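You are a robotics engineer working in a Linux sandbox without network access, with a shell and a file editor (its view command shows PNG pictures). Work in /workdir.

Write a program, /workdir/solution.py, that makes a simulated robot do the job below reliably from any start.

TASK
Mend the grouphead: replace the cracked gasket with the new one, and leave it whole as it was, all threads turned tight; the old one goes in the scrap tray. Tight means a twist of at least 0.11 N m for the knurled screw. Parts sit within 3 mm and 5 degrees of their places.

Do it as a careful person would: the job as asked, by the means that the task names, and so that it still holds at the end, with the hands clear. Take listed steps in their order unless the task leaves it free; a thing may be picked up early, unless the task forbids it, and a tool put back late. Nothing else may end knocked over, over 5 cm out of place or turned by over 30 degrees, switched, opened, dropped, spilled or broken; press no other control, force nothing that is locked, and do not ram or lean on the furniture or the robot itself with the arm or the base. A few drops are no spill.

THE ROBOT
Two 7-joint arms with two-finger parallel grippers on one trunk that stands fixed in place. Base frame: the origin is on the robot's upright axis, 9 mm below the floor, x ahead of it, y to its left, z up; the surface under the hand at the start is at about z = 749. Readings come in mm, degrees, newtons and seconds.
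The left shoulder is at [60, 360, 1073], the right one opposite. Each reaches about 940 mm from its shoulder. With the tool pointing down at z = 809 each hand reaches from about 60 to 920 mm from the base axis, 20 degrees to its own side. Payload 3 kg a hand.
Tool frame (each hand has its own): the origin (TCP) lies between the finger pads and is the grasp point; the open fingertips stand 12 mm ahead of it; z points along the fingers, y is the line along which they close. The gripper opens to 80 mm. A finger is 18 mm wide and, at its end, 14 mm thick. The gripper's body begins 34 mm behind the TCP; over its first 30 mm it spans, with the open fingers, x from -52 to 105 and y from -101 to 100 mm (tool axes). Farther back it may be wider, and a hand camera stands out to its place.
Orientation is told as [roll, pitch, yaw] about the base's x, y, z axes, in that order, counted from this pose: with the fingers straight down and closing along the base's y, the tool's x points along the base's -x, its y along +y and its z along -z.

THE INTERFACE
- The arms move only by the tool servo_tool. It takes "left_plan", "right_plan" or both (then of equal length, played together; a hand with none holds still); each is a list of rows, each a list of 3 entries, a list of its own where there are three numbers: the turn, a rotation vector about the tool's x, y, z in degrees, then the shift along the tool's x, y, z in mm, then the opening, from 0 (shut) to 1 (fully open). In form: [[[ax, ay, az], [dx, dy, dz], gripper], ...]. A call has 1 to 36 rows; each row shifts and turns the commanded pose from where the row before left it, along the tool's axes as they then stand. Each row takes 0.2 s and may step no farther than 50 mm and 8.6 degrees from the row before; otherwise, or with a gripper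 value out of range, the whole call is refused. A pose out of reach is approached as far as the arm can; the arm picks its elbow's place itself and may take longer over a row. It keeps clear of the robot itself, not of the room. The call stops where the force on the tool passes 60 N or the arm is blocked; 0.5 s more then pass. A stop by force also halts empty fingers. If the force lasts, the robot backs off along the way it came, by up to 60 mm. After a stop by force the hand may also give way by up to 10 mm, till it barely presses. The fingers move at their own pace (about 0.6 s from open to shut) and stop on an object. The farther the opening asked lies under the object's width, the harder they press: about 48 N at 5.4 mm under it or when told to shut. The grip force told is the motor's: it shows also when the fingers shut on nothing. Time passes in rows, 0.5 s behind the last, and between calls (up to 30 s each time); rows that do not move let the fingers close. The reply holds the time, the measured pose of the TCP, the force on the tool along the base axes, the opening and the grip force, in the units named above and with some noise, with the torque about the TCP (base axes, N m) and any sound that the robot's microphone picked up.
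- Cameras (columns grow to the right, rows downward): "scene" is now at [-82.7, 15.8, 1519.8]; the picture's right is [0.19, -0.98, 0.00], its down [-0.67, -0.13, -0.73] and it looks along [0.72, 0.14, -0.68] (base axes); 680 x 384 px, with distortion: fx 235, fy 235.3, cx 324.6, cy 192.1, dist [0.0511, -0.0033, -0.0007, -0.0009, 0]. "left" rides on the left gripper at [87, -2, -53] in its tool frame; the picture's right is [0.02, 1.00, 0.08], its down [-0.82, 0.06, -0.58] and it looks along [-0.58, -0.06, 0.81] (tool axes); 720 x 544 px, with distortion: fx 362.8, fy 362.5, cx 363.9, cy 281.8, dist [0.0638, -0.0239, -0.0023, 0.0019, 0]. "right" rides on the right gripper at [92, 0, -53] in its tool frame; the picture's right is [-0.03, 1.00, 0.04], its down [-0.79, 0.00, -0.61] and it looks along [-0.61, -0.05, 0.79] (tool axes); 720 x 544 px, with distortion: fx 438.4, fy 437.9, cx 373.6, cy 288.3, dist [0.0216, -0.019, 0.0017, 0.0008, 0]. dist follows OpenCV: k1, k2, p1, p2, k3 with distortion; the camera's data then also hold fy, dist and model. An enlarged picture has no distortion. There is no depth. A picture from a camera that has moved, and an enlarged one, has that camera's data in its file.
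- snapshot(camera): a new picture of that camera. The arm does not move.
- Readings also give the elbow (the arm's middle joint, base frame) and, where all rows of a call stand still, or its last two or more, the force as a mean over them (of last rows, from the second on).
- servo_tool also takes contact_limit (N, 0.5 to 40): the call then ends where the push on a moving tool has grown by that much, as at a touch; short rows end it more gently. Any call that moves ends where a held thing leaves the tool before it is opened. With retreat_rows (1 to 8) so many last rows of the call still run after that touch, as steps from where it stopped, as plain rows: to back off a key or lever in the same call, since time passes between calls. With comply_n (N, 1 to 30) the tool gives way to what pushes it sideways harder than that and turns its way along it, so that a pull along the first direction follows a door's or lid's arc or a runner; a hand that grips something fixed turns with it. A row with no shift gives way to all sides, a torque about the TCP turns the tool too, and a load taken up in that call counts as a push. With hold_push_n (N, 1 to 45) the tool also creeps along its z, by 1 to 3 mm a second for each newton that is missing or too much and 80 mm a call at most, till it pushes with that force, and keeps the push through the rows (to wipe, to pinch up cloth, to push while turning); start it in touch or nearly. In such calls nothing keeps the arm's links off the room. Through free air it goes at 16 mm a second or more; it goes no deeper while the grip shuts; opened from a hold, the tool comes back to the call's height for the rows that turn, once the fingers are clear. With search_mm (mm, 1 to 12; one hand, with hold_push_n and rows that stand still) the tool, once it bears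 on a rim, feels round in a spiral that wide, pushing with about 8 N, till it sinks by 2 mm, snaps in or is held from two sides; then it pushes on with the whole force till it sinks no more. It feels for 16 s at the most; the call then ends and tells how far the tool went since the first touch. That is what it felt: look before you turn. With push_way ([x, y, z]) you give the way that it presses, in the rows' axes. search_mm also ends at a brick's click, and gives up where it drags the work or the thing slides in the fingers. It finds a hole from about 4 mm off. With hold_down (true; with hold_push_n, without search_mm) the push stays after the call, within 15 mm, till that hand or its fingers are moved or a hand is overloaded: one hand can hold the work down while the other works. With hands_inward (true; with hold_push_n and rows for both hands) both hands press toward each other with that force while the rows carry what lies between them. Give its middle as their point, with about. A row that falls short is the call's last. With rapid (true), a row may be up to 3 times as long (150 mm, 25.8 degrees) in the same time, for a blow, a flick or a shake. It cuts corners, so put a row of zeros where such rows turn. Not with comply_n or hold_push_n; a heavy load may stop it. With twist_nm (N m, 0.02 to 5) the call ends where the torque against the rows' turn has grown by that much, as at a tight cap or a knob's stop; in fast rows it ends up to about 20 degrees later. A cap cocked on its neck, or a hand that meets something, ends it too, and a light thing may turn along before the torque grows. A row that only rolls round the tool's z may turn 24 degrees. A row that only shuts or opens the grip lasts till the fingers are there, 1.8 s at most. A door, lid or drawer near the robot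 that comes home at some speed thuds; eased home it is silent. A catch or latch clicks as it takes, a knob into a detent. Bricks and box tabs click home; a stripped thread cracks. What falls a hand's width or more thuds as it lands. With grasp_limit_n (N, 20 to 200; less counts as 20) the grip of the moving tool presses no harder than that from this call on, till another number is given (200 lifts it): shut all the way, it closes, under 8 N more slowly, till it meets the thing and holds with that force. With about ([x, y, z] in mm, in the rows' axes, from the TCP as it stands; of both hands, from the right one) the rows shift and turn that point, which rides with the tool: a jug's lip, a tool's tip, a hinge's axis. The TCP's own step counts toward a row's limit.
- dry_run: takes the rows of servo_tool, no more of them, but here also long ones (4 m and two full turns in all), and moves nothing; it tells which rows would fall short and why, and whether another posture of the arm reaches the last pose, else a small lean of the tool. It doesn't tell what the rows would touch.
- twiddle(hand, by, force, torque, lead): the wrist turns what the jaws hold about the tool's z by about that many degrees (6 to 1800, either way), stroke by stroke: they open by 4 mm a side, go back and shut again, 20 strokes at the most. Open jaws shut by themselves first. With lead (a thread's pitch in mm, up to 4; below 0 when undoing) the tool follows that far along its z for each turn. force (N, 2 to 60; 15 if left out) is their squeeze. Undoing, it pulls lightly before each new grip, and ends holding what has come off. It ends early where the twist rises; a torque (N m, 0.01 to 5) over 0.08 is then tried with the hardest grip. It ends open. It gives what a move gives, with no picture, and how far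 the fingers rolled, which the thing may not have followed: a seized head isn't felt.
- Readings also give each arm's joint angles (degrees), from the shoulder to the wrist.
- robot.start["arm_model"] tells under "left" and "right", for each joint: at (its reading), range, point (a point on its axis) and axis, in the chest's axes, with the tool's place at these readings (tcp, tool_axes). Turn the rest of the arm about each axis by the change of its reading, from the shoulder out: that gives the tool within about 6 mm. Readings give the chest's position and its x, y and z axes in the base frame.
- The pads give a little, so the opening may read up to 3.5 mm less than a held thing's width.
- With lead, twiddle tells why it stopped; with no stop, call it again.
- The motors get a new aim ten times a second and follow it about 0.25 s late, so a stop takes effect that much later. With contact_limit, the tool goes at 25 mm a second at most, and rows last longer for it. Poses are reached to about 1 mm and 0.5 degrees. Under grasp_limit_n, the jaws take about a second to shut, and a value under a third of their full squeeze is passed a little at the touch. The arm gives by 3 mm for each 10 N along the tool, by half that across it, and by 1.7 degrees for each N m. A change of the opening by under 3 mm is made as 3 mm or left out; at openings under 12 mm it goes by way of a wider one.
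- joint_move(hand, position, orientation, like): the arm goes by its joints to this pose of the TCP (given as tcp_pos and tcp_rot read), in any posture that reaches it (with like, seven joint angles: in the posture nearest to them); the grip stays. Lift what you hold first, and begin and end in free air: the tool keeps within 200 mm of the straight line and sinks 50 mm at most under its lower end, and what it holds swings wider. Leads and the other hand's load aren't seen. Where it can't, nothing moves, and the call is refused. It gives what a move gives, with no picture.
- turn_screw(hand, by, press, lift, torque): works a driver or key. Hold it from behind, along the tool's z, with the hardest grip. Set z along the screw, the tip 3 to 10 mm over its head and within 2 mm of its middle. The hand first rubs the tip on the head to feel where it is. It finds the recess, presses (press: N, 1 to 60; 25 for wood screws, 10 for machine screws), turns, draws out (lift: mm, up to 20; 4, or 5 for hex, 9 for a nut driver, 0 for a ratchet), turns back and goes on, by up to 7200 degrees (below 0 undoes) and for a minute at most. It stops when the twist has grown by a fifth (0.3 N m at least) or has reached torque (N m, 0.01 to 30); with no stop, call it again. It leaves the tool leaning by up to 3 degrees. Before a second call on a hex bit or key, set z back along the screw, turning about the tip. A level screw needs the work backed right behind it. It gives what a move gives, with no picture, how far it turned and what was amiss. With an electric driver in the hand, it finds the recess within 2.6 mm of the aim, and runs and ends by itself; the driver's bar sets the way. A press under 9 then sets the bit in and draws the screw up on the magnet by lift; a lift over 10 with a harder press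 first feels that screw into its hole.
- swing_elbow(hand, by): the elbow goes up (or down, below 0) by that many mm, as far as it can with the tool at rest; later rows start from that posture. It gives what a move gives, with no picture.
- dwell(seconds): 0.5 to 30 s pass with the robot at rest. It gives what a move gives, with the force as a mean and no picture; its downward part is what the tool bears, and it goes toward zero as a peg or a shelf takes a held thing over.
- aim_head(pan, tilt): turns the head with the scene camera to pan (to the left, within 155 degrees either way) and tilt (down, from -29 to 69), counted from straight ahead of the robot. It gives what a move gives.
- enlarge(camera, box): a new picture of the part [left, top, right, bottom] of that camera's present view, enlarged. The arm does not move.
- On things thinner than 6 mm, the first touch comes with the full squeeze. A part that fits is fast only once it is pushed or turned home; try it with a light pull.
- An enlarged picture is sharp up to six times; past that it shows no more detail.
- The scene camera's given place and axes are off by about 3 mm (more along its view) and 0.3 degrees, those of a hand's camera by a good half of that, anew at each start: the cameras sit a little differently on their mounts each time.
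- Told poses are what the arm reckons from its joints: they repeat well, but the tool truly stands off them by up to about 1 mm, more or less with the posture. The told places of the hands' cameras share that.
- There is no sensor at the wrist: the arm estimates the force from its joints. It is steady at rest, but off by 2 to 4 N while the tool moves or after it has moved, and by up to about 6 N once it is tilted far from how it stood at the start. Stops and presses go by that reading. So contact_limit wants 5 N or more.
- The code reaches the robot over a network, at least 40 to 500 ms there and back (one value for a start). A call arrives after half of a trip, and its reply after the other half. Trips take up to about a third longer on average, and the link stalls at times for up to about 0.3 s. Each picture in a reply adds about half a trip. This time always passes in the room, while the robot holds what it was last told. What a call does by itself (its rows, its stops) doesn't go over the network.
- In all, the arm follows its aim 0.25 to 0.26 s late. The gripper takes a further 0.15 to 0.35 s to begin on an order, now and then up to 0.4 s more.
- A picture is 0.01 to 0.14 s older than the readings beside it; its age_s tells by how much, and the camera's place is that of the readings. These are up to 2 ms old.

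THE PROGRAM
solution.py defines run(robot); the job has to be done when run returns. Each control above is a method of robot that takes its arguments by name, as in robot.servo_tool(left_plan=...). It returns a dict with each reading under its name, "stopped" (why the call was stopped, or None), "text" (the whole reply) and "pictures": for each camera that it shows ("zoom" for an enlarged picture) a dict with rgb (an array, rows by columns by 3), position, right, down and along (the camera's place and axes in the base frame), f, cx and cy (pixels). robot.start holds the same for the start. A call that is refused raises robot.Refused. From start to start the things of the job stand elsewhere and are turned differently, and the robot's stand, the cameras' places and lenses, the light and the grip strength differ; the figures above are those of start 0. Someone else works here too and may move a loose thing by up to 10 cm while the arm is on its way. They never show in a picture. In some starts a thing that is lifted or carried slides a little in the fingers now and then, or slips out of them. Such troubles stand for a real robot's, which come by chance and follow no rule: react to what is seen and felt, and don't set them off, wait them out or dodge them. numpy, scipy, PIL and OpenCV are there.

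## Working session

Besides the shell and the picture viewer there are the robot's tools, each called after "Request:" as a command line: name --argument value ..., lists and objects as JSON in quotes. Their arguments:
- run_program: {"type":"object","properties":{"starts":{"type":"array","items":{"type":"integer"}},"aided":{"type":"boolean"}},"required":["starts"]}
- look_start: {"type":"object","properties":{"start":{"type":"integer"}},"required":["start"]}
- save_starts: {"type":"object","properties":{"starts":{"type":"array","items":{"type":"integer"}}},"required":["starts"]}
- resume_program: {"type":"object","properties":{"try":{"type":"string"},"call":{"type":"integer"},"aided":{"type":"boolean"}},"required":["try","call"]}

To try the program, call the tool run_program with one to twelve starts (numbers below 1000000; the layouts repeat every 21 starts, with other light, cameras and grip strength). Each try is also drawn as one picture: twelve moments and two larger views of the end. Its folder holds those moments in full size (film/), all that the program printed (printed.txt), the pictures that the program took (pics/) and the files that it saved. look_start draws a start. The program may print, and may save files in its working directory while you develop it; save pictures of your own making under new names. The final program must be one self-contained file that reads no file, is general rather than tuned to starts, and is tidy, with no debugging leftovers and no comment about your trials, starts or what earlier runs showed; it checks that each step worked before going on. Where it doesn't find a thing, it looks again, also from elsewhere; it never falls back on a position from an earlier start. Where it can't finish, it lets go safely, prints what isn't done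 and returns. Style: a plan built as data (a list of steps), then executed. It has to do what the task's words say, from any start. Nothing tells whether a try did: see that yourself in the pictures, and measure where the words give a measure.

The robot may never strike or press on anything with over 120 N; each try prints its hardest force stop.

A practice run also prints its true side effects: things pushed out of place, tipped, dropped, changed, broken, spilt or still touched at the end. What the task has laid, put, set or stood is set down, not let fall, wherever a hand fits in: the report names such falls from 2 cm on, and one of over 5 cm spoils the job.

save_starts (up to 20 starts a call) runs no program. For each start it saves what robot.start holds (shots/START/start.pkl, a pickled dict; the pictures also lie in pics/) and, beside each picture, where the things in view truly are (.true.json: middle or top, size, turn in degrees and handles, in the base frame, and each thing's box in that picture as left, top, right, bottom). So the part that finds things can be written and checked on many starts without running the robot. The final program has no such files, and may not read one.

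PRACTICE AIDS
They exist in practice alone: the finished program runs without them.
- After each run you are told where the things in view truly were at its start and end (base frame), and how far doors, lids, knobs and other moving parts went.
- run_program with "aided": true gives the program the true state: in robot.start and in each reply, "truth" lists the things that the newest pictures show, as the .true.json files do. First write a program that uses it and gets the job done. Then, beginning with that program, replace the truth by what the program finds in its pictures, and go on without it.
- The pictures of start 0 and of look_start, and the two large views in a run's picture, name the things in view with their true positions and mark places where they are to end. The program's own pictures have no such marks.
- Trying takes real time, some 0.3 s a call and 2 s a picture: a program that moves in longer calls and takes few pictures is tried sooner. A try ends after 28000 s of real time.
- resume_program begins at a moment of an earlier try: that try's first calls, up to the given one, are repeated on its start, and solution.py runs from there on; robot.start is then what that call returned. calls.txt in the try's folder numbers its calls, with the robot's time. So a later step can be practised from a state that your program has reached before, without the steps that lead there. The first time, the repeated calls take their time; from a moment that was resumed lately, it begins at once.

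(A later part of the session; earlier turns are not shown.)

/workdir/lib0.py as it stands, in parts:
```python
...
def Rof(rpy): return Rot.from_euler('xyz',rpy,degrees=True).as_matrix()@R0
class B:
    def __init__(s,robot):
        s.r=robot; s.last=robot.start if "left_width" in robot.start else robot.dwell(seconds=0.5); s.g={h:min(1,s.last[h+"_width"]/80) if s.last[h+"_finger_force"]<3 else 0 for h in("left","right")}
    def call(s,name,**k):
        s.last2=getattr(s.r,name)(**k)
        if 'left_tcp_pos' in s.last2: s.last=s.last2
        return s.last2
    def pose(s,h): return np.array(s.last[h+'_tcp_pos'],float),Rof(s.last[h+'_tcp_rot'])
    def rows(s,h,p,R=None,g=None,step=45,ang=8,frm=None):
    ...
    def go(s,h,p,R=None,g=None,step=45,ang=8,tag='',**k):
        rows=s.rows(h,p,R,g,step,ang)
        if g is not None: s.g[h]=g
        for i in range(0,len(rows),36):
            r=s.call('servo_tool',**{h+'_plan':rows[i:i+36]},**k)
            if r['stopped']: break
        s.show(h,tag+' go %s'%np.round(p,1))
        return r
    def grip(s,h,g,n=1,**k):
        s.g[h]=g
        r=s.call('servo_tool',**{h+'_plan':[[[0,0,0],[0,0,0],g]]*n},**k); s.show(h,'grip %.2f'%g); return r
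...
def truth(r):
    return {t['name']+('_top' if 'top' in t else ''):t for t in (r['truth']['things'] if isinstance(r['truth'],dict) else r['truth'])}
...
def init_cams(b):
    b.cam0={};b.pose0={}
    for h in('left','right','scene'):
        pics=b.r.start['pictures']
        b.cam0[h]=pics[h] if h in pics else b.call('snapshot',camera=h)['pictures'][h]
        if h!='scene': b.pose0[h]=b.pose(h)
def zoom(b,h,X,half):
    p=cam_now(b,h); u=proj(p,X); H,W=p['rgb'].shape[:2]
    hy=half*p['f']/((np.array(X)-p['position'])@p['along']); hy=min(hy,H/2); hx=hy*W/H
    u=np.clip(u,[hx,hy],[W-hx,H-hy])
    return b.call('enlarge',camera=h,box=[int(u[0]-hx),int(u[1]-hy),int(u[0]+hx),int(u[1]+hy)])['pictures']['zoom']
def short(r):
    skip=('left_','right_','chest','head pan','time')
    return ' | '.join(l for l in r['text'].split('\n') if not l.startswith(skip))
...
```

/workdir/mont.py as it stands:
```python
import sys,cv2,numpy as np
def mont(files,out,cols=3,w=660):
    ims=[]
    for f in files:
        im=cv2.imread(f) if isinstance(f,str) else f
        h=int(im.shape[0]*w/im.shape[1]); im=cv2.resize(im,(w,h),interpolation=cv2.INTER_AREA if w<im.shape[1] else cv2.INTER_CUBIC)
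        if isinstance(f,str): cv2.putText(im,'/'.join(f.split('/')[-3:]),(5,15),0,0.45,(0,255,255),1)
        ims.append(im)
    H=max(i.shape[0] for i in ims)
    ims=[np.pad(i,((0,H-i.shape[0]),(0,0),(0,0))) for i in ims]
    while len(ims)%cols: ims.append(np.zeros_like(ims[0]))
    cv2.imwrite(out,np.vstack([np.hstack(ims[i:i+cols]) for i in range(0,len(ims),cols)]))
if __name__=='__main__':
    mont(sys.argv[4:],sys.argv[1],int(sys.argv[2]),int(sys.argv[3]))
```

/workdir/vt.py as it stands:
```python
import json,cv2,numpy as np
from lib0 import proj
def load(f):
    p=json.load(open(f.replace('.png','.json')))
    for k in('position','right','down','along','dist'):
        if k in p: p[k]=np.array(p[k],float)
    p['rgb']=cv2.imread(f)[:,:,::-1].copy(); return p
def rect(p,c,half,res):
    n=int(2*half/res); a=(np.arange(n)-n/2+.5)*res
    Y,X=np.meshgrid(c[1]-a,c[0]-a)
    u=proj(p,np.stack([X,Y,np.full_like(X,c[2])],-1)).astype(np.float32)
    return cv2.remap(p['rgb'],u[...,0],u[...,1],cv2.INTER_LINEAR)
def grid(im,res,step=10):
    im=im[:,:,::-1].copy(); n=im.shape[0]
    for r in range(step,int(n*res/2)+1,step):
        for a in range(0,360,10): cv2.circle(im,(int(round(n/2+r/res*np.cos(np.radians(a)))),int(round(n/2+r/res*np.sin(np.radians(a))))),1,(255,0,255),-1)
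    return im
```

```bash
cd /workdir
cat lib0.py > solution.py; cat >> solution.py <<'E'
def run(robot):
    b=B(robot); init_cams(b)
    b.show=lambda h,tag='':None
    h='left'; yaw=7; R=Rof([0,0,yaw]); c=np.array([809.5,168.8,0])
    def S(tag):
        p,_=b.pose(h); r=b.last; T=truth(r)
        print(tag,np.round(p-c,1),'F',r[h+'_wrist_force'][2],'w',r[h+'_width'],'STOP' if r['stopped'] else '',*['| %d %d %d %d'%(*T[n]['centre'],T[n]['tilt']) for n in('group screen','knurled screw') if n in T])
    P=lambda z,x=0,y=0:c+[x,y,z]
    b.go(h,[640,250,850],R,g=1); b.go(h,[640,250,770],R); b.go(h,[640,250,752],R,step=4,contact_limit=8)
    b.grip(h,0,grasp_limit_n=25); S('grip')
    b.go(h,[640,250,840],R,step=20); b.go(h,P(840),R,step=25)
    for x,y in((0,0),(1,0),(0,2),(3,0),(0,5),(1.5,1.5)):
        b.go(h,P(820,x,y),R,step=5)
        b.go(h,P(795,x,y),R,step=1.5,contact_limit=6); S('down')
        b.grip(h,.85,3); S('open')
        if (x,y)==(1.5,1.5): break
        b.grip(h,0)
    b.go(h,P(845),R,step=10); b.grip(h,.4)
    zoom(b,'right',P(810),25)
    b.go(h,P(822),R,step=5); b.grip(h,0,grasp_limit_n=20); S('screw')
    b.go(h,P(815),R,step=1,contact_limit=5); S('press')
    r=b.call('twiddle',hand=h,by=360,force=20,lead=0.95,torque=0.15); print(short(r)); S('tw')
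    for i in range(6):
        r=b.call('twiddle',hand=h,by=1800,force=20,lead=0.95,torque=0.15); print(short(r)); S('tw')
        if r['stopped']: break
    print(r['text'][-300:])
E
```

```text
(no output)
```

Request:
resume_program --try "013_start1" --call 22 --aided true

```text
start 1: the program ran to its end; ended at 507 s after 42 calls; force stops 0; side effects: the hand isn't clear of bg screw; picture: runs/016_start1/film.png
truly, at the start (base frame, mm): new gasket middle [782.0, -208.0, 741.0], turned 16.0 degrees; group screen middle [810.0, 169.0, 797.0], turned -83.0 degrees; knurled screw middle [810.0, 169.0, 804.0], turned -83.0 degrees; cracked gasket middle [810.0, 169.0, 786.0], turned -83.0 degrees; scrap tray top [744.0, 414.0, 741.0], turned -94.0 degrees; screw holder middle [735.0, -51.0, 744.0], turned -68.0 degrees; returned grouphead middle [834.0, 172.0, 773.0], turned -83.0 degrees; scrap tray middle [744.0, 414.0, 751.0], turned -94.0 degrees
truly, at the end (base frame, mm): new gasket middle [782.0, -208.0, 741.0], turned 16.0 degrees; group screen middle [809.0, 169.0, 797.0], turned -79.0 degrees; knurled screw middle [809.0, 169.0, 804.0], turned -61.0 degrees; cracked gasket middle [809.0, 169.0, 786.0], turned -83.0 degrees; scrap tray top [744.0, 414.0, 741.0], turned -94.0 degrees; returned grouphead middle [834.0, 172.0, 773.0], turned -83.0 degrees; screw holder middle [735.0, -51.0, 744.0], turned -68.0 degrees; leaflet middle [1050.0, 280.0, 870.0], turned -77.0 degrees; scrap tray middle [744.0, 414.0, 751.0], turned -94.0 degrees
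grip [-170.    81.2  751.6] F -0.2 w 51.3  | 640 250 744 0 | 641 250 751 0
down [-2.000e-01  1.000e-01  8.049e+02] F -0.1 w 51.3 STOP | 810 169 797 0 | 810 169 811 0
open [-2.000e-01  1.000e-01  8.049e+02] F -0.1 w 67.7  | 810 169 797 0 | 810 169 811 0
down [ 6.000e-01 -2.000e-01  8.058e+02] F -1.5 w 51.3 STOP | 811 169 797 0 | 810 169 811 0
open [ 5.000e-01 -2.000e-01  8.057e+02] F -0.9 w 68.3  | 811 169 797 0 | 810 169 811 0
down [6.00e-01 1.10e+00 8.06e+02] F -0.6 w 51.3 STOP | 810 170 797 0 | 810 169 811 0
open [4.000e-01 1.500e+00 8.061e+02] F -0.3 w 68.3  | 809 170 797 0 | 810 169 811 0
down [4.700e+00 6.000e-01 8.061e+02] F -0.2 w 51.3 STOP | 814 170 797 0 | 812 170 811 10
open [4.700e+00 5.000e-01 8.061e+02] F -0.5 w 68.3  | 814 170 797 0 | 812 170 811 10
down [3.000e-01 4.800e+00 8.064e+02] F 0.6 w 51.3 STOP | 810 174 797 0 | 809 174 812 0
open [-2.000e-01  4.800e+00  8.063e+02] F 1.0 w 68.3  | 809 174 797 0 | 809 174 812 0
down [1.600e+00 4.000e-01 8.064e+02] F -0.3 w 51.3 STOP | 810 170 797 0 | 810 169 811 0
open [  1.5   1.5 806.3] F -0.1 w 68.3  | 810 170 797 0 | 810 169 811 0
screw [ 3.000e-01 -4.000e-01  8.222e+02] F -0.3 w 16.0  | 810 169 797 0 | 810 169 811 0
press [ 3.000e-01 -4.000e-01  8.222e+02] F -0.1 w 16.0 STOP | 810 169 797 0 | 810 169 811 0
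fingers rolled: 360.0 | strokes: 3
tw [5.000e-01 0.000e+00 8.222e+02] F 0.3 w 25.8  | 810 169 797 0 | 810 169 810 0
fingers rolled: 940.0 | strokes: 6
tw [-2.000e-01 -4.000e-01  8.195e+02] F 0.0 w 25.8  | 810 169 797 0 | 809 169 807 0
fingers rolled: 900.0 | strokes: 6
tw [ 3.000e-01 -1.200e+00  8.171e+02] F -0.1 w 25.8  | 810 169 797 0 | 809 169 805 0
fingers rolled: 244.0 | strokes: 6 | stopped: the twist at the wrist rose to the torque asked for
tw [-4.000e-01 -1.000e+00  8.173e+02] F 0.1 w 25.8 STOP | 809 169 797 0 | 809 169 804 0
[-6.1, 59.1, 35.9, 81.4, 3.9, 31.5, -72.2]
right_elbow: [369.1, -344.0, 1178.0]
chest position: [0.0, 0.2, 1073.0]
chest axes: [[1.0, 0.0, 0.0], [0.0, 1.0, 0.0], [0.0, 0.0, 1.0]]
head pan, tilt: [8.6, 40.8]
fingers rolled: 244.0
strokes: 6
stopped: the twist at the wrist rose to the torque asked for
```

```bash
cd /workdir; tail -4 runs/016_start1/calls.txt; cat lib0.py > solution.py; cat >> solution.py <<'E'
def run(robot):
    b=B(robot); h='left'
    b.show=lambda h,tag='':None
    b.call('snapshot',camera='right')
    def S(tag):
        r=b.last; T=truth(r)
        print(tag,r[h+'_tcp_pos'][2],r[h+'_tcp_rot'][2],'Mz',r[h+'_moment'][2],'w',r[h+'_width'],r[h+'_finger_force'],[(T[n]['centre'][2],T[n]['yaw']) for n in('returned grouphead','group screen','knurled screw') if n in T],short(r).replace("left joints allow a turn about the tool's z of",''))
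    for tq in (0.06,0.11,0.15,0.2,0.25):
        r=b.call('twiddle',hand=h,by=360,force=20,lead=0.95,torque=tq); S('tw%s'%tq)
    b.grip(h,0,grasp_limit_n=200); S('g')
    for i in range(14):
        r=b.call('servo_tool',left_plan=[[[0,0,1.5],[0,0,0],0]]*2); S('t')
    for tq in (0.5,1.0):
        r=b.call('twiddle',hand=h,by=90,force=20,lead=0.95,torque=tq); S('tw%s'%tq)
E
```

```text
61 336.9 s twiddle
62 398.2 s twiddle
63 459.8 s twiddle
64 506.9 s twiddle
```

Request:
resume_program --try "016_start1" --call 63 --aided true

```text
start 1: the program ran to its end; ended at 632 s after 23 calls; force stops 0; side effects: the hand isn't clear of bg screw; picture: runs/017_start1/film.png
truly, at the start (base frame, mm): new gasket middle [782.0, -208.0, 741.0], turned 16.0 degrees; group screen middle [810.0, 169.0, 797.0], turned -83.0 degrees; knurled screw middle [810.0, 169.0, 804.0], turned -83.0 degrees; cracked gasket middle [810.0, 169.0, 786.0], turned -83.0 degrees; scrap tray top [744.0, 414.0, 741.0], turned -94.0 degrees; screw holder middle [735.0, -51.0, 744.0], turned -68.0 degrees; returned grouphead middle [834.0, 172.0, 773.0], turned -83.0 degrees; scrap tray middle [744.0, 414.0, 751.0], turned -94.0 degrees
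truly, at the end (base frame, mm): new gasket middle [782.0, -208.0, 741.0], turned 16.0 degrees; group screen middle [810.0, 169.0, 797.0], turned -82.0 degrees; knurled screw middle [809.0, 168.0, 804.0], turned -76.0 degrees; cracked gasket middle [809.0, 169.0, 786.0], turned -83.0 degrees; scrap tray top [744.0, 414.0, 741.0], turned -94.0 degrees; returned grouphead middle [833.0, 171.0, 773.0], turned -83.0 degrees; screw holder middle [735.0, -51.0, 744.0], turned -68.0 degrees; leaflet middle [1050.0, 280.0, 870.0], turned -77.0 degrees; scrap tray middle [744.0, 414.0, 751.0], turned -94.0 degrees
ped: the twist at the wrist rose to the torque asked for
tw0.11 816.5 -163.0 Mz -0.06 w 25.8 0.1 [(773.0, -83.0), (797.0, -81.0), (804.0, -57.0)] fingers rolled: 2.0 | strokes: 2 | stopped: the twist at the wrist rose to the torque asked for
tw0.15 816.8 -53.3 Mz -0.05 w 25.8 0.0 [(773.0, -83.0), (797.0, -81.0), (804.0, -64.0)] fingers rolled: 54.0 | strokes: 3 | stopped: the twist at the wrist rose to the torque asked for
tw0.2 817.2 -109.3 Mz 0.09 w 26.2 0.1 [(773.0, -83.0), (797.0, -81.0), (804.0, -64.0)] fingers rolled: 227.0 | strokes: 4 | stopped: the twist at the wrist rose to the torque asked for
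tw0.25 818.0 -109.4 Mz 0.08 w 25.8 0.1 [(773.0, -83.0), (797.0, -81.0), (804.0, -65.0)] fingers rolled: 360.0 | strokes: 4
g 818.0 -109.3 Mz 0.08 w 15.3 53.9 [(773.0, -83.0), (797.0, -81.0), (804.0, -65.0)] : [130.0, -220.0]
t 818.0 -112.1 Mz 0.19 w 15.3 54.2 [(773.0, -83.0), (797.0, -81.0), (804.0, -66.0)] : [130.0, -230.0]
t 818.0 -115.0 Mz 0.34 w 15.3 53.7 [(773.0, -83.0), (797.0, -81.0), (804.0, -68.0)] : [120.0, -230.0]
t 818.0 -118.0 Mz 0.41 w 15.3 54.2 [(773.0, -83.0), (797.0, -81.0), (804.0, -70.0)] : [120.0, -230.0]
t 818.0 -120.8 Mz 0.42 w 15.3 54.5 [(773.0, -83.0), (797.0, -82.0), (804.0, -72.0)] : [120.0, -240.0]
t 818.0 -123.8 Mz 0.29 w 15.3 54.6 [(773.0, -83.0), (797.0, -82.0), (804.0, -74.0)] : [110.0, -240.0]
t 818.0 -126.9 Mz 0.24 w 15.0 54.2 [(773.0, -83.0), (797.0, -82.0), (804.0, -74.0)] : [110.0, -240.0]
t 818.0 -130.2 Mz 0.31 w 15.0 54.3 [(773.0, -83.0), (797.0, -82.0), (804.0, -75.0)] : [110.0, -250.0]
t 818.0 -132.9 Mz 0.22 w 15.3 54.4 [(773.0, -83.0), (797.0, -82.0), (804.0, -75.0)] : [100.0, -250.0]
t 817.9 -136.3 Mz 0.17 w 15.3 54.7 [(773.0, -83.0), (797.0, -82.0), (804.0, -75.0)] : [100.0, -250.0]
t 817.9 -139.1 Mz 0.2 w 15.3 54.2 [(773.0, -83.0), (797.0, -82.0), (804.0, -75.0)] : [100.0, -250.0]
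t 817.9 -142.3 Mz 0.32 w 15.0 54.1 [(773.0, -83.0), (797.0, -82.0), (804.0, -75.0)] : [100.0, -260.0]
t 818.0 -145.4 Mz 0.14 w 15.3 53.8 [(773.0, -83.0), (797.0, -82.0), (804.0, -75.0)] : [90.0, -260.0]
t 818.0 -148.4 Mz 0.22 w 15.3 53.9 [(773.0, -83.0), (797.0, -82.0), (804.0, -75.0)] : [90.0, -260.0]
t 818.0 -151.0 Mz 0.3 w 15.3 54.1 [(773.0, -83.0), (797.0, -82.0), (804.0, -76.0)] : [90.0, -270.0]
tw0.5 817.9 178.7 Mz 0.15 w 25.8 0.0 [(773.0, -83.0), (797.0, -82.0), (804.0, -76.0)] fingers rolled: 90.0 | strokes: 2
tw1.0 818.3 148.4 Mz 0.15 w 25.8 0.1 [(773.0, -83.0), (797.0, -82.0), (804.0, -76.0)] fingers rolled: 90.0 | strokes: 2
```

Request:
save_starts --starts '[27,48,69,90,25,46,67,39,60,29,50,71,26,47,35,56,30,51,37,38]'

```text
shots/27: start.pkl, pics/000_scene.true.json, pics/000_right.true.json, pics/000_left.true.json
shots/48: start.pkl, pics/000_scene.true.json, pics/000_right.true.json, pics/000_left.true.json
shots/69: start.pkl, pics/000_scene.true.json, pics/000_right.true.json, pics/000_left.true.json
shots/90: start.pkl, pics/000_scene.true.json, pics/000_right.true.json, pics/000_left.true.json
shots/25: start.pkl, pics/000_scene.true.json, pics/000_right.true.json, pics/000_left.true.json
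shots/46: start.pkl, pics/000_scene.true.json, pics/000_right.true.json, pics/000_left.true.json
shots/67: start.pkl, pics/000_scene.true.json, pics/000_right.true.json, pics/000_left.true.json
shots/39: start.pkl, pics/000_scene.true.json, pics/000_right.true.json, pics/000_left.true.json
shots/60: start.pkl, pics/000_scene.true.json, pics/000_right.true.json, pics/000_left.true.json
shots/29: start.pkl, pics/000_scene.true.json, pics/000_right.true.json, pics/000_left.true.json
shots/50: start.pkl, pics/000_scene.true.json, pics/000_right.true.json, pics/000_left.true.json
shots/71: start.pkl, pics/000_scene.true.json, pics/000_right.true.json, pics/000_left.true.json
shots/26: start.pkl, pics/000_scene.true.json, pics/000_right.true.json, pics/000_left.true.json
shots/47: start.pkl, pics/000_scene.true.json, pics/000_right.true.json, pics/000_left.true.json
shots/35: start.pkl, pics/000_scene.true.json, pics/000_right.true.json, pics/000_left.true.json
shots/56: start.pkl, pics/000_scene.true.json, pics/000_right.true.json, pics/000_left.true.json
shots/30: start.pkl, pics/000_scene.true.json, pics/000_right.true.json, pics/000_left.true.json
shots/51: start.pkl, pics/000_scene.true.json, pics/000_right.true.json, pics/000_left.true.json
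shots/37: start.pkl, pics/000_scene.true.json, pics/000_right.true.json, pics/000_left.true.json
shots/38: start.pkl, pics/000_scene.true.json, pics/000_right.true.json, pics/000_left.true.json
```

```bash
cd /workdir
cat > tab2.py <<'E'
import json,glob,numpy as np
def T(s):
    seen={}
    for f in glob.glob(f'shots/{s}/pics/*.true.json'):
        for t in json.load(open(f))['things']:
            if 'centre' in t: seen[t['name']]=t
    return seen
def starts(): return sorted((int(x.split('/')[1]) for x in glob.glob('shots/*')),key=lambda s:(s%21,s))
if __name__=='__main__':
  for s in starts():
    t=T(s)
    if not t or s%21 not in (0,1,4,5,6,8,9,14,16,17,18): continue
    o='%2d/%2d'%(s%21,s)
    for n in('group screen','new gasket','scrap tray','screw holder'):
        if n in t:
            c=t[n]['centre']; o+=' | %d %d'%(c[0],c[1])
            if n[0]!='s': o+=' L%d R%d'%(np.hypot(c[0]-60,c[1]-360),np.hypot(c[0]-60,c[1]+360))
    print(o,t['screw holder']['tilt'],t['group screen']['yaw'],t['new gasket']['size'][0],t['new gasket']['tilt'])
E
sleep 5; python3 tab2.py
```

```text
 0/ 0 | 780 75 L774 R841 | 834 -147 L925 R802 | 725 311 | 655 -56 90 -81.0 75.0 0
 0/21 | 780 75 L774 R841 | 834 -147 L925 R802 | 725 311 | 655 -56 90 -81.0 75.0 0
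 1/ 1 | 810 169 L773 R917 | 782 -208 L918 R737 | 744 414 | 735 -51 0 -83.0 68.0 0
 1/22 | 810 169 L773 R917 | 782 -208 L918 R737 | 744 414 | 735 -51 0 -83.0 68.0 0
 4/ 4 | 775 -10 L805 R796 | 647 -289 L875 R591 | 762 246 | 625 -165 0 -96.0 77.0 0
 4/25 | 775 -10 L805 R796 | 647 -289 L875 R591 | 762 246 | 625 -165 0 -96.0 77.0 0
 4/46 | 775 -10 L805 R796 | 647 -290 L875 R591 | 763 245 | 625 -165 0 -96.0 77.0 0
 4/67 | 775 -10 L805 R796 | 647 -290 L875 R591 | 763 245 | 625 -165 0 -96.0 77.0 0
 5/ 5 | 791 78 L783 R852 | 857 -161 L952 R821 | 754 337 | 711 -117 0 -83.0 74.0 0
 5/26 | 791 78 L783 R852 | 857 -161 L952 R821 | 754 337 | 711 -117 0 -83.0 74.0 0
 5/47 | 791 78 L783 R852 | 857 -161 L952 R821 | 754 337 | 711 -117 0 -83.0 74.0 0
 6/ 6 | 793 -33 L831 R802 | 813 -184 L928 R773 | 775 194 | 700 -205 0 -90.0 77.0 0
 6/27 | 793 -34 L832 R802 | 812 -184 L928 R772 | 775 193 | 700 -205 0 -90.0 77.0 0
 6/48 | 793 -33 L831 R802 | 813 -184 L928 R773 | 775 194 | 700 -205 0 -90.0 77.0 0
 6/69 | 793 -34 L832 R802 | 812 -184 L928 R772 | 775 193 | 700 -205 0 -90.0 77.0 0
 6/90 | 793 -33 L831 R802 | 813 -184 L928 R773 | 775 194 | 700 -205 0 -90.0 77.0 0
 8/ 8 | 790 -77 L850 R782 | 903 -219 L1022 R854 | 773 160 | 741 -265 90 -87.0 74.0 0
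 8/29 | 790 -77 L850 R782 | 903 -219 L1022 R854 | 773 160 | 741 -265 90 -87.0 74.0 0
 8/50 | 790 -77 L850 R782 | 903 -219 L1022 R854 | 773 160 | 741 -265 90 -87.0 74.0 0
 8/71 | 790 -77 L850 R782 | 903 -219 L1022 R854 | 773 160 | 741 -265 90 -87.0 74.0 0
 9/ 9 | 779 -74 L839 R773 | 865 -214 L988 R818 | 711 170 | 753 -272 90 -81.0 72.0 0
 9/30 | 779 -74 L839 R773 | 865 -214 L988 R818 | 711 170 | 753 -272 90 -81.0 72.0 0
 9/51 | 779 -74 L839 R773 | 865 -214 L988 R818 | 711 170 | 753 -272 90 -81.0 72.0 0
14/14 | 754 40 L764 R801 | 884 -110 L948 R861 | 720 264 | 705 -101 0 -88.0 69.0 0
14/35 | 754 40 L764 R801 | 884 -110 L948 R861 | 720 264 | 705 -101 0 -88.0 69.0 0
14/56 | 754 40 L764 R801 | 884 -110 L948 R861 | 720 264 | 705 -101 0 -88.0 69.0 0
16/16 | 768 -116 L853 R748 | 792 -271 L966 R737 | 753 122 | 676 -282 0 -92.0 78.0 0
16/37 | 768 -116 L853 R748 | 792 -271 L966 R737 | 753 122 | 676 -282 0 -92.0 78.0 0
17/17 | 750 8 L774 R782 | 799 -156 L901 R766 | 718 245 | 674 -185 0 -86.0 75.0 0
17/38 | 750 8 L774 R782 | 799 -156 L901 R766 | 718 245 | 674 -185 0 -86.0 75.0 0
18/18 | 766 5 L790 R794 | 774 -209 L912 R729 | 759 258 | 608 -163 0 -97.0 78.0 0
18/39 | 766 6 L789 R795 | 774 -209 L912 R729 | 759 259 | 608 -162 0 -97.0 78.0 0
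18/60 | 766 5 L790 R794 | 774 -209 L912 R729 | 759 258 | 608 -163 0 -97.0 78.0 0
```

```bash
cd /workdir; python3 - <<'E'
from vt import *
from mont import mont
ims=[]
for s in range(21):
    L=rect(load(f'shots/{s}/pics/000_left.png'),[800,60,745],600,2.4)
    R=rect(load(f'shots/{s}/pics/000_right.png'),[800,60,745],600,2.4)
    im=np.hstack([L[:,:260],R[:,260:]])[90:400,:,::-1].copy()
    cv2.putText(im,str(s),(5,20),0,0.7,(0,255,255),2); ims.append(im)
mont(ims,'/tmp/m.png',4,480)
E
```

```text
(no output)
```

View /tmp/m.png

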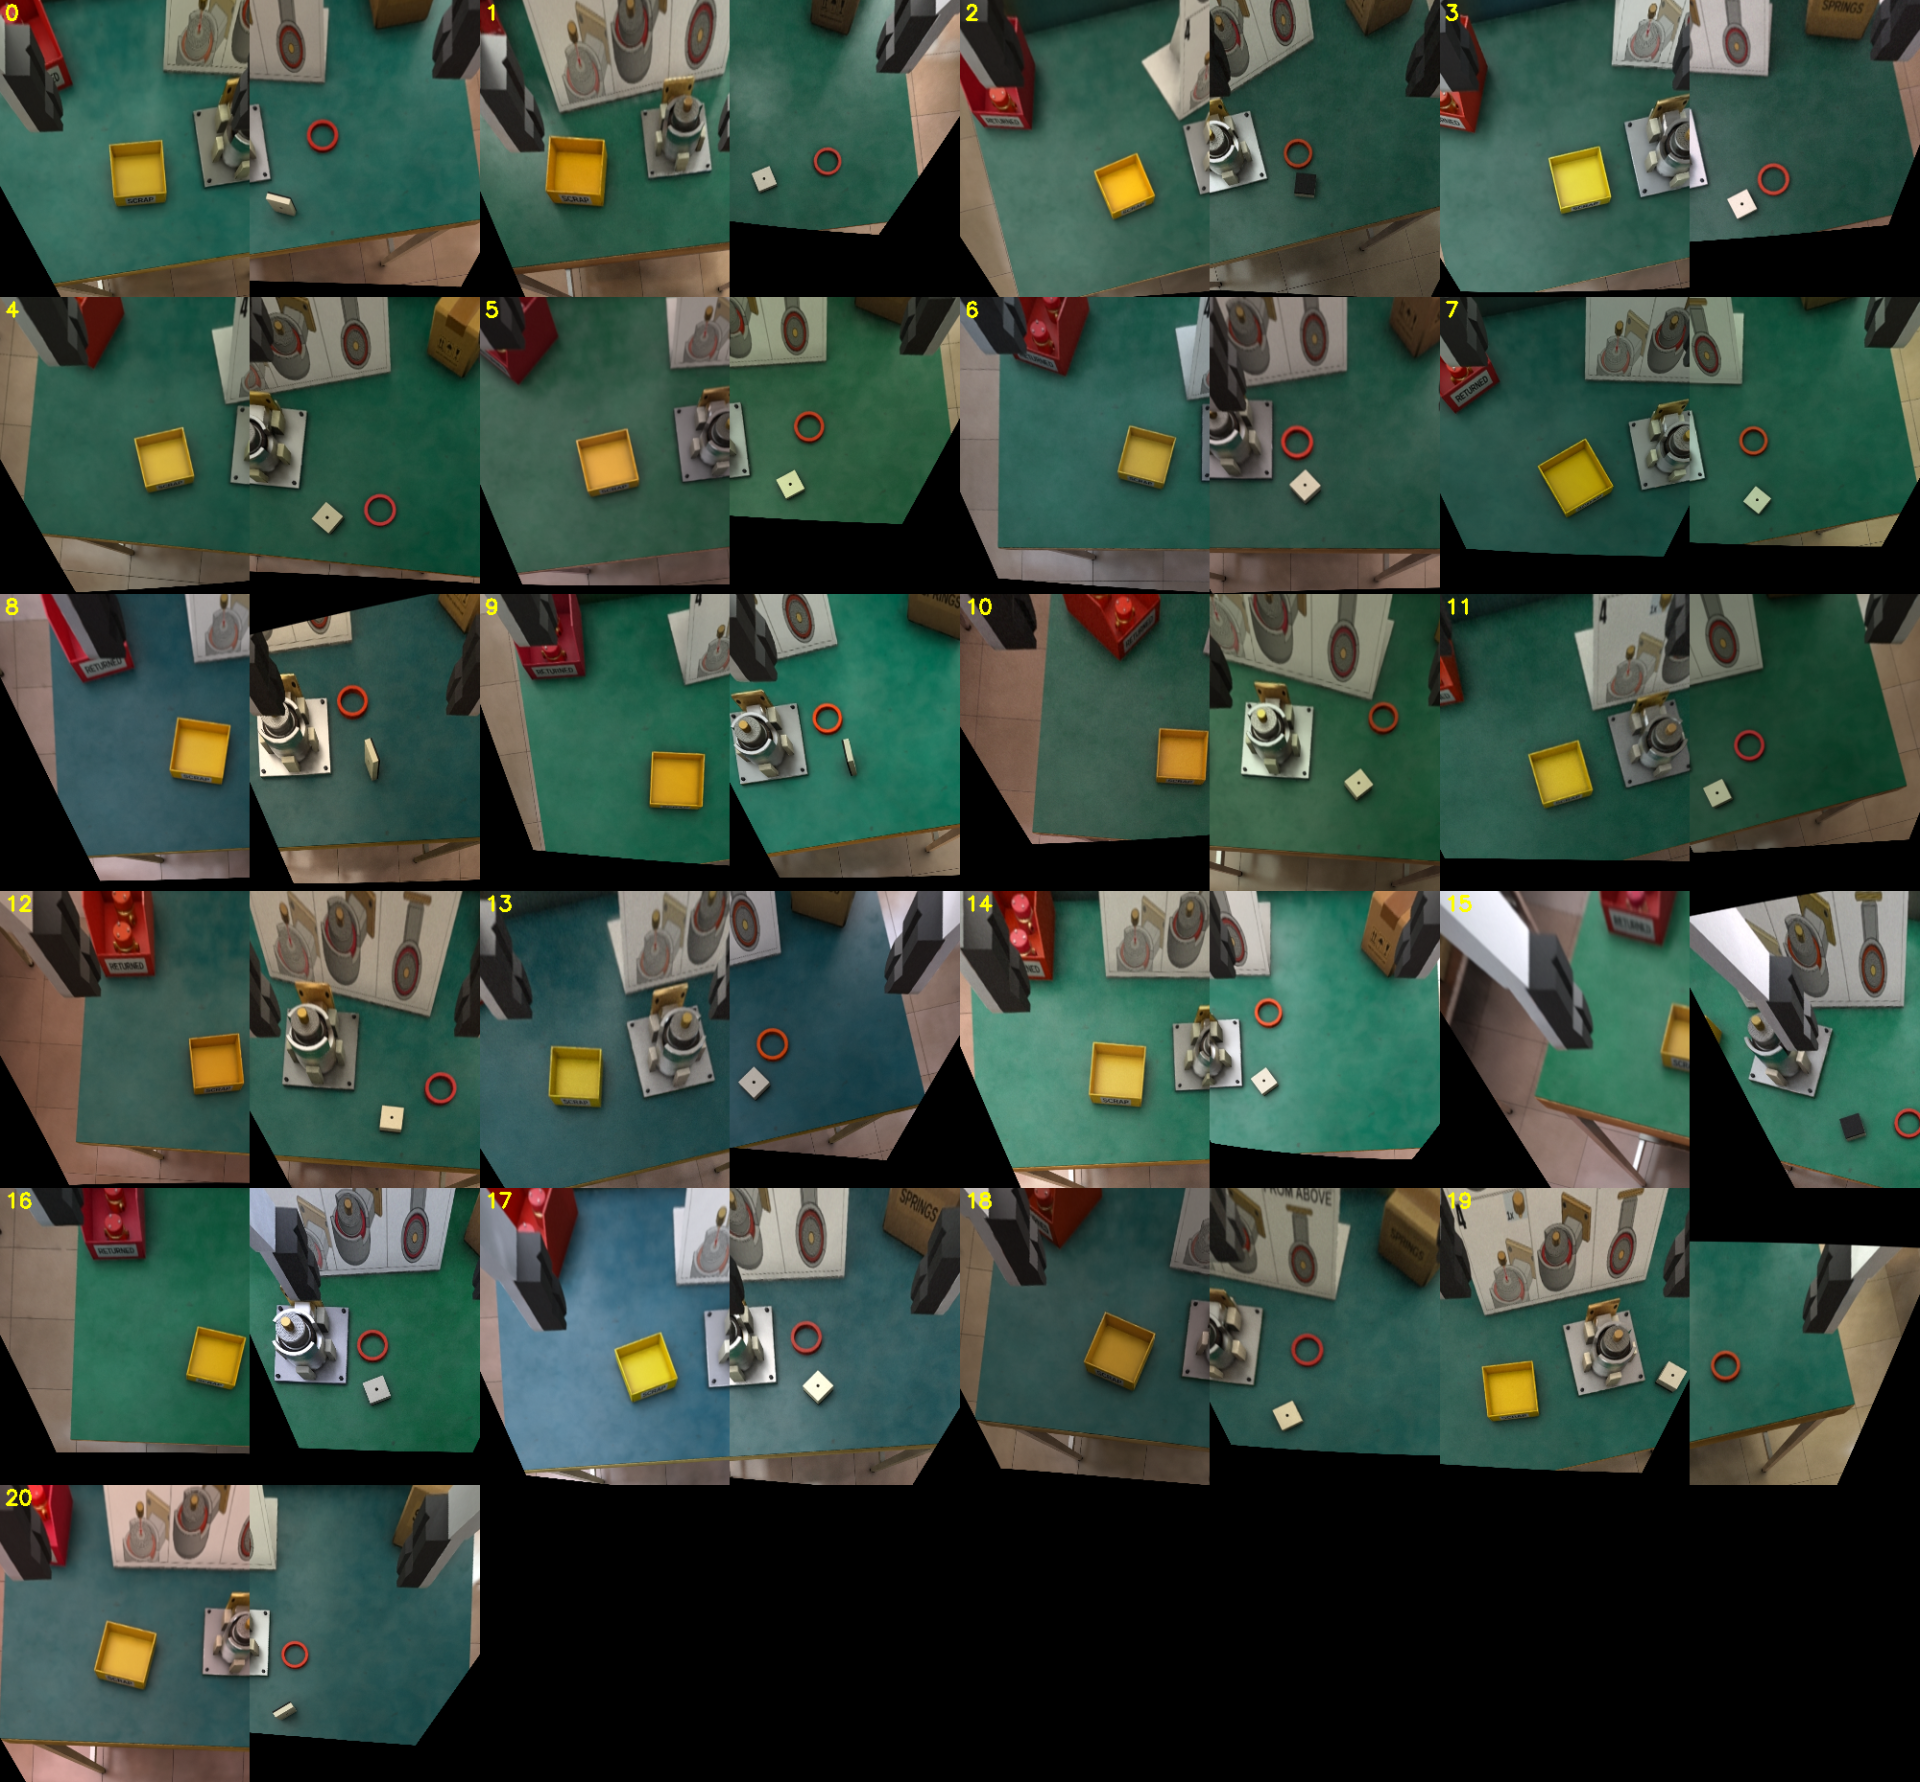

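```bash
cd /workdir
mkdir -p src; cat > src/10_base.py <<'E'
"""Replace the cracked gasket of an espresso grouphead.

The knurled screw is undone and left standing in the group screen, so that both come off and go back together.
The gaskets are taken by their wall, at one of the two notches in the grouphead's rim. Where one hand cannot reach
both ends of a way, the gasket is laid on the bench between the hands. Lengths are mm, angles degrees, forces N.
"""
from dataclasses import dataclass

import cv2
import numpy as np
from scipy import ndimage, optimize
from scipy.spatial.transform import Rotation

# The robot.
SIDE = {"left": 1, "right": -1}
SHOULDER = np.array([60.0, 360.0, 1073.0])
ARM_SPAN, WRIST_BEHIND, WRIST_ASIDE = 718.0, 207.0, 88.0
WRIST_RANGE = (-195.0, 105.0)
PARK = np.array([400.0, 520.0, 1030.0])
FINGERS_DOWN = np.diag([-1.0, 1.0, -1.0])
TIP, FINGER_THICK, FULL_OPEN = 12.4, 14.2, 80.0
UP = np.array([0.0, 0.0, 1.0])
BENCH_GUESS = 745.0


class Failure(Exception):
    """A step cannot be completed."""


# ---------------------------------------------------------------- geometry

def at(xy, z):
    return np.array([xy[0], xy[1], z], float)


def heading(angle):
    a = np.radians(angle)
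    return np.stack([np.cos(a), np.sin(a), np.zeros_like(a)], -1)


def bearing(v):
    return float(np.degrees(np.arctan2(v[1], v[0])))


def wrap(angle, period=360.0):
    return (angle + period / 2) % period - period / 2


def apart(a, b):
    """Distance seen from above."""
    return float(np.hypot(a[0] - b[0], a[1] - b[1]))


def tool_axes(rpy):
    return Rotation.from_euler("xyz", rpy, degrees=True).as_matrix() @ FINGERS_DOWN


def upright(yaw):
    return np.array([0.0, 0.0, yaw])


class Grid:
    """A level raster: rows run along the base's x, columns along its y."""

    def __init__(self, middle, half, cell):
        self.cell, self.z = cell, middle[2]
        count = np.round(np.broadcast_to(half, 2) / cell).astype(int)
        self.corner = np.asarray(middle[:2], float) - count * cell
        self.shape = tuple(2 * count + 1)

    def point(self, index):
        xy = self.corner + np.asarray(index, float) * self.cell
        return np.concatenate([xy, np.full(xy.shape[:-1] + (1,), self.z)], -1)

    def points(self):
        return self.point(np.moveaxis(np.indices(self.shape), 0, -1))

    def index(self, points):
        ij = np.round((np.asarray(points)[..., :2] - self.corner) / self.cell).astype(int)
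        return tuple(np.moveaxis(np.clip(ij, 0, np.array(self.shape) - 1), -1, 0))


class View:
    """A picture with its camera; mount_error is a shift and a turn of the camera in its own axes."""

    def __init__(self, picture, mount_error=np.zeros(6)):
        self.picture = picture
        self.rgb = np.asarray(picture["rgb"])
        told = np.array([picture["right"], picture["down"], picture["along"]], float).T
        self.position = np.asarray(picture["position"], float) + told @ mount_error[:3]
        self.axes = told @ Rotation.from_rotvec(mount_error[3:], degrees=True).as_matrix()
        self.focal = np.array([picture["f"], picture.get("fy", picture["f"])], float)
        self.middle = np.array([picture["cx"], picture["cy"]], float)
        self.dist = np.asarray(picture.get("dist", np.zeros(5)), float)

    def distort(self, xy):
        k1, k2, p1, p2, k3 = self.dist
        x, y = xy[..., 0], xy[..., 1]
        r2 = np.minimum(x * x + y * y, 3.0)
        gain = 1 + r2 * (k1 + r2 * (k2 + r2 * k3))
        return np.stack([x * gain + 2 * p1 * x * y + p2 * (r2 + 2 * x * x),
                         y * gain + 2 * p2 * x * y + p1 * (r2 + 2 * y * y)], -1)

    def project(self, points):
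        local = (np.asarray(points) - self.position) @ self.axes
        return self.distort(local[..., :2] / np.maximum(local[..., 2:], 1.0)) * self.focal + self.middle

    def on_level(self, pixels, z):
        """Where the rays through these pixels meet the height z."""
        seen = (np.asarray(pixels, float) - self.middle) / self.focal
        xy = seen
        for _ in range(5):
            xy = xy + seen - self.distort(xy)
        rays = np.concatenate([xy, np.ones_like(xy[..., :1])], -1) @ self.axes.T
        return self.position + rays * (z - self.position[2]) / rays[..., 2:]

    def sees(self, points):
        pixels = self.project(points)
        return np.all((pixels >= 1) & (pixels <= np.array(self.rgb.shape[1::-1]) - 2), -1)

    def sample(self, points, image=None):
        """The picture's values (or those of an image made from it) at a two-dimensional array of points."""
        image = self.rgb if image is None else image
        pixels = np.clip(self.project(points), -1e4, 1e4).astype(np.float32)
        return cv2.remap(np.asarray(image, np.float32), pixels[..., 0], pixels[..., 1], cv2.INTER_LINEAR,
                         borderMode=cv2.BORDER_REPLICATE)


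E
cat > src/30_arm.py <<'E'
# ---------------------------------------------------------------- the arms

def enlarged(robot, camera, view, points):
    """A new picture of the part of the camera's view that holds these points."""
    size = np.array(view.rgb.shape[1::-1], float)
    pixels = np.clip(view.project(points), 0, size)
    low, high = pixels.min(0), pixels.max(0)
    half = size / 2 * np.clip(((high - low) / size).max(), 1 / 6, 1.0)
    middle = np.clip((low + high) / 2, half, size - half)
    box = [int(v) for v in (*np.ceil(middle - half), *np.floor(middle + half))]
    return robot.enlarge(camera=camera, box=box)["pictures"]["zoom"]


class Arm:
    """One arm, moved by poses in the base frame, with its gripper and its camera."""

    def __init__(self, robot, name):
        self.robot, self.name, self.side = robot, name, SIDE[name]
        self.shoulder = SHOULDER * [1, self.side, 1]
        self.mount_error = np.zeros(6)
        self.take(robot.dwell(seconds=0.5))
        self.opening = min(self.width, FULL_OPEN)
        self.first_picture = robot.snapshot(camera=name)["pictures"][name]
        self.first_pose = self.pos, self.axes

    def take(self, reply, aim=None):
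        """Stores a reply's readings. Rows start from the commanded pose, which is tracked here as the aim."""
        self.stopped = reply["stopped"] or ""
        self.text = reply["text"]
        self.pos = np.array(reply[self.name + "_tcp_pos"], float)
        self.rpy = np.array(reply[self.name + "_tcp_rot"], float)
        self.axes = tool_axes(self.rpy)
        self.width = float(reply[self.name + "_width"])
        self.force = np.array(reply[self.name + "_wrist_force"], float)
        self.twist = float(reply[self.name + "_moment"][2])
        self.wrist = float(reply[self.name + "_joint angles"][6])
        if aim is None or self.stopped or np.linalg.norm(aim[0] - self.pos) > 3.0:
            self.aim_pos, self.aim_axes = self.pos, self.axes
        else:
            lag = Rotation.from_matrix(aim[1].T @ self.axes).as_rotvec()
            share = 1.0 if np.degrees(np.linalg.norm(lag)) > 2.0 else 0.3
            self.aim_pos = aim[0] + share * (self.pos - aim[0])
            self.aim_axes = aim[1] @ Rotation.from_rotvec(share * lag).as_matrix()
        return reply

    def spare_reach(self, pos, rpy=(0, 0, 0)):
        along = tool_axes(rpy)[:, 2]
        offset = np.asarray(pos) - WRIST_BEHIND * along - self.shoulder
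        axial = offset @ along
        radial = np.linalg.norm(offset - axial[..., None] * along, axis=-1)
        return ARM_SPAN - np.hypot(axial, radial - WRIST_ASIDE)

    def within_reach(self, pos, spare=12.0):
        """The point, drawn toward the shoulder as far as the upright tool needs."""
        pos = np.array(pos, float)
        while self.spare_reach(pos) < spare:
            pos -= 2.0 * heading(bearing(pos - self.shoulder))
        return pos

    def wrist_for(self, pos, yaw):
        middle = np.mean(WRIST_RANGE)
        return middle + wrap(self.side * (yaw - bearing(pos - self.shoulder)) - middle)

    def can_turn_to(self, pos, yaw):
        return WRIST_RANGE[0] <= self.wrist_for(pos, yaw) <= WRIST_RANGE[1]

    def yaw_for(self, pos, wrist):
        return bearing(pos - self.shoulder) + self.side * wrist

    def play(self, rows, aim=None, **options):
        return self.take(self.robot.servo_tool(**{self.name + "_plan": rows}, **options), aim)

    def go(self, pos, rpy=None, step=40.0, turn=8.0, opening=None, touch=None):
        """Moves straight to a pose, turning the way that the wrist allows. False if the move was stopped."""
        pos = np.asarray(pos, float)
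        if opening is not None:
            self.opening = min(opening, FULL_OPEN)
        start = self.aim_pos
        first = Rotation.from_matrix(self.aim_axes @ FINGERS_DOWN).as_euler("xyz", degrees=True)
        near = self.yaw_for(start, self.wrist)
        first[2] = near + wrap(first[2] - near)
        last = first if rpy is None else np.array([rpy[0], rpy[1], self.yaw_for(pos, self.wrist_for(pos, rpy[2]))])
        count = int(max(np.linalg.norm(pos - start) / step, np.abs(last - first).sum() / turn)) + 1
        way = [(start + t * (pos - start), tool_axes(first + t * (last - first)))
               for t in np.arange(1, count + 1) / count]
        for part in (way[i:i + 36] for i in range(0, count, 36)):
            rows, (p, axes) = [], (self.aim_pos, self.aim_axes)
            for next_p, next_axes in part:
                rows.append([Rotation.from_matrix(axes.T @ next_axes).as_rotvec(degrees=True).tolist(),
                             (axes.T @ (next_p - p)).tolist(), self.opening / FULL_OPEN])
                p, axes = next_p, next_axes
            self.play(rows, part[-1], **({"contact_limit": touch} if touch else {}))
            if self.stopped:
                return False
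        return True

    def grip(self, opening, force=None):
        self.opening = min(opening, FULL_OPEN)
        rows = [[[0, 0, 0], [0, 0, 0], self.opening / FULL_OPEN]] * 2
        self.play(rows, (self.aim_pos, self.aim_axes), **({"grasp_limit_n": force} if force else {}))
        return self.width

    def park(self):
        if self.pos[2] < PARK[2] - 60:
            self.go(self.within_reach(at(self.pos, PARK[2] - 50)))
        self.go(PARK * [1, self.side, 1], upright(0.0))

    def look(self, middle=None, radius=50.0):
        """A picture from the hand, enlarged to a level disc if one is given."""
        if middle is None:
            return View(self.robot.snapshot(camera=self.name)["pictures"][self.name], self.mount_error)
        now = View(self.first_picture, self.mount_error)
        turned = self.axes @ self.first_pose[1].T
        now.position, now.axes = self.pos + turned @ (now.position - self.first_pose[0]), turned @ now.axes
        rim = middle + radius * heading(np.arange(0.0, 360.0, 30.0))
        return View(enlarged(self.robot, self.name, now, rim), self.mount_error)


E
cat src/10_base.py src/30_arm.py > solution.py; cat >> solution.py <<'E'
def run(robot):
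    import json
    arms={n:Arm(robot,n) for n in SIDE}
    for a in arms.values(): a.park()
    r=robot.aim_head(pan=0,tilt=43)
    v=View(robot.snapshot(camera='scene')['pictures']['scene'])
    for ys in ((-620,620),(-620,40),(-40,620)):
        enlarged(robot,'scene',v,np.array([[x,y,745] for x in (520,1050) for y in ys]))
    r=robot.snapshot(camera='scene')
    T={t['name']:t for t in (r.get('truth') or []) if 'centre' in t}
    json.dump(T,open('truth.json','w'))
    if 'group screen' not in T: return
    c=at(T['group screen']['centre'],T['group screen']['foot_top_z'][1])
    a=max(arms.values(),key=lambda a:a.spare_reach(c))
    yaw=a.yaw_for(c,0)
    a.go(a.within_reach(c+130*UP-25*heading(yaw)),upright(yaw)); a.look(); a.look(c,70)
    for w,hgt in ((0,50),(80,80),(-80,50),(-160,70)):
        yaw=a.yaw_for(c,w)
        a.go(a.within_reach(c+hgt*UP),upright(yaw)); a.look(c,40); print(w,a.wrist,a.pos,a.stopped)
    a.go(a.within_reach(c+100*UP),upright(0)); a.park()
    a=arms['right']; c=np.array(T['new gasket']['centre']); yaw=a.yaw_for(c,0)
    a.go(a.within_reach(c+130*UP-20*heading(yaw)),upright(yaw)); a.look()
E
```

```text
(no output)
```

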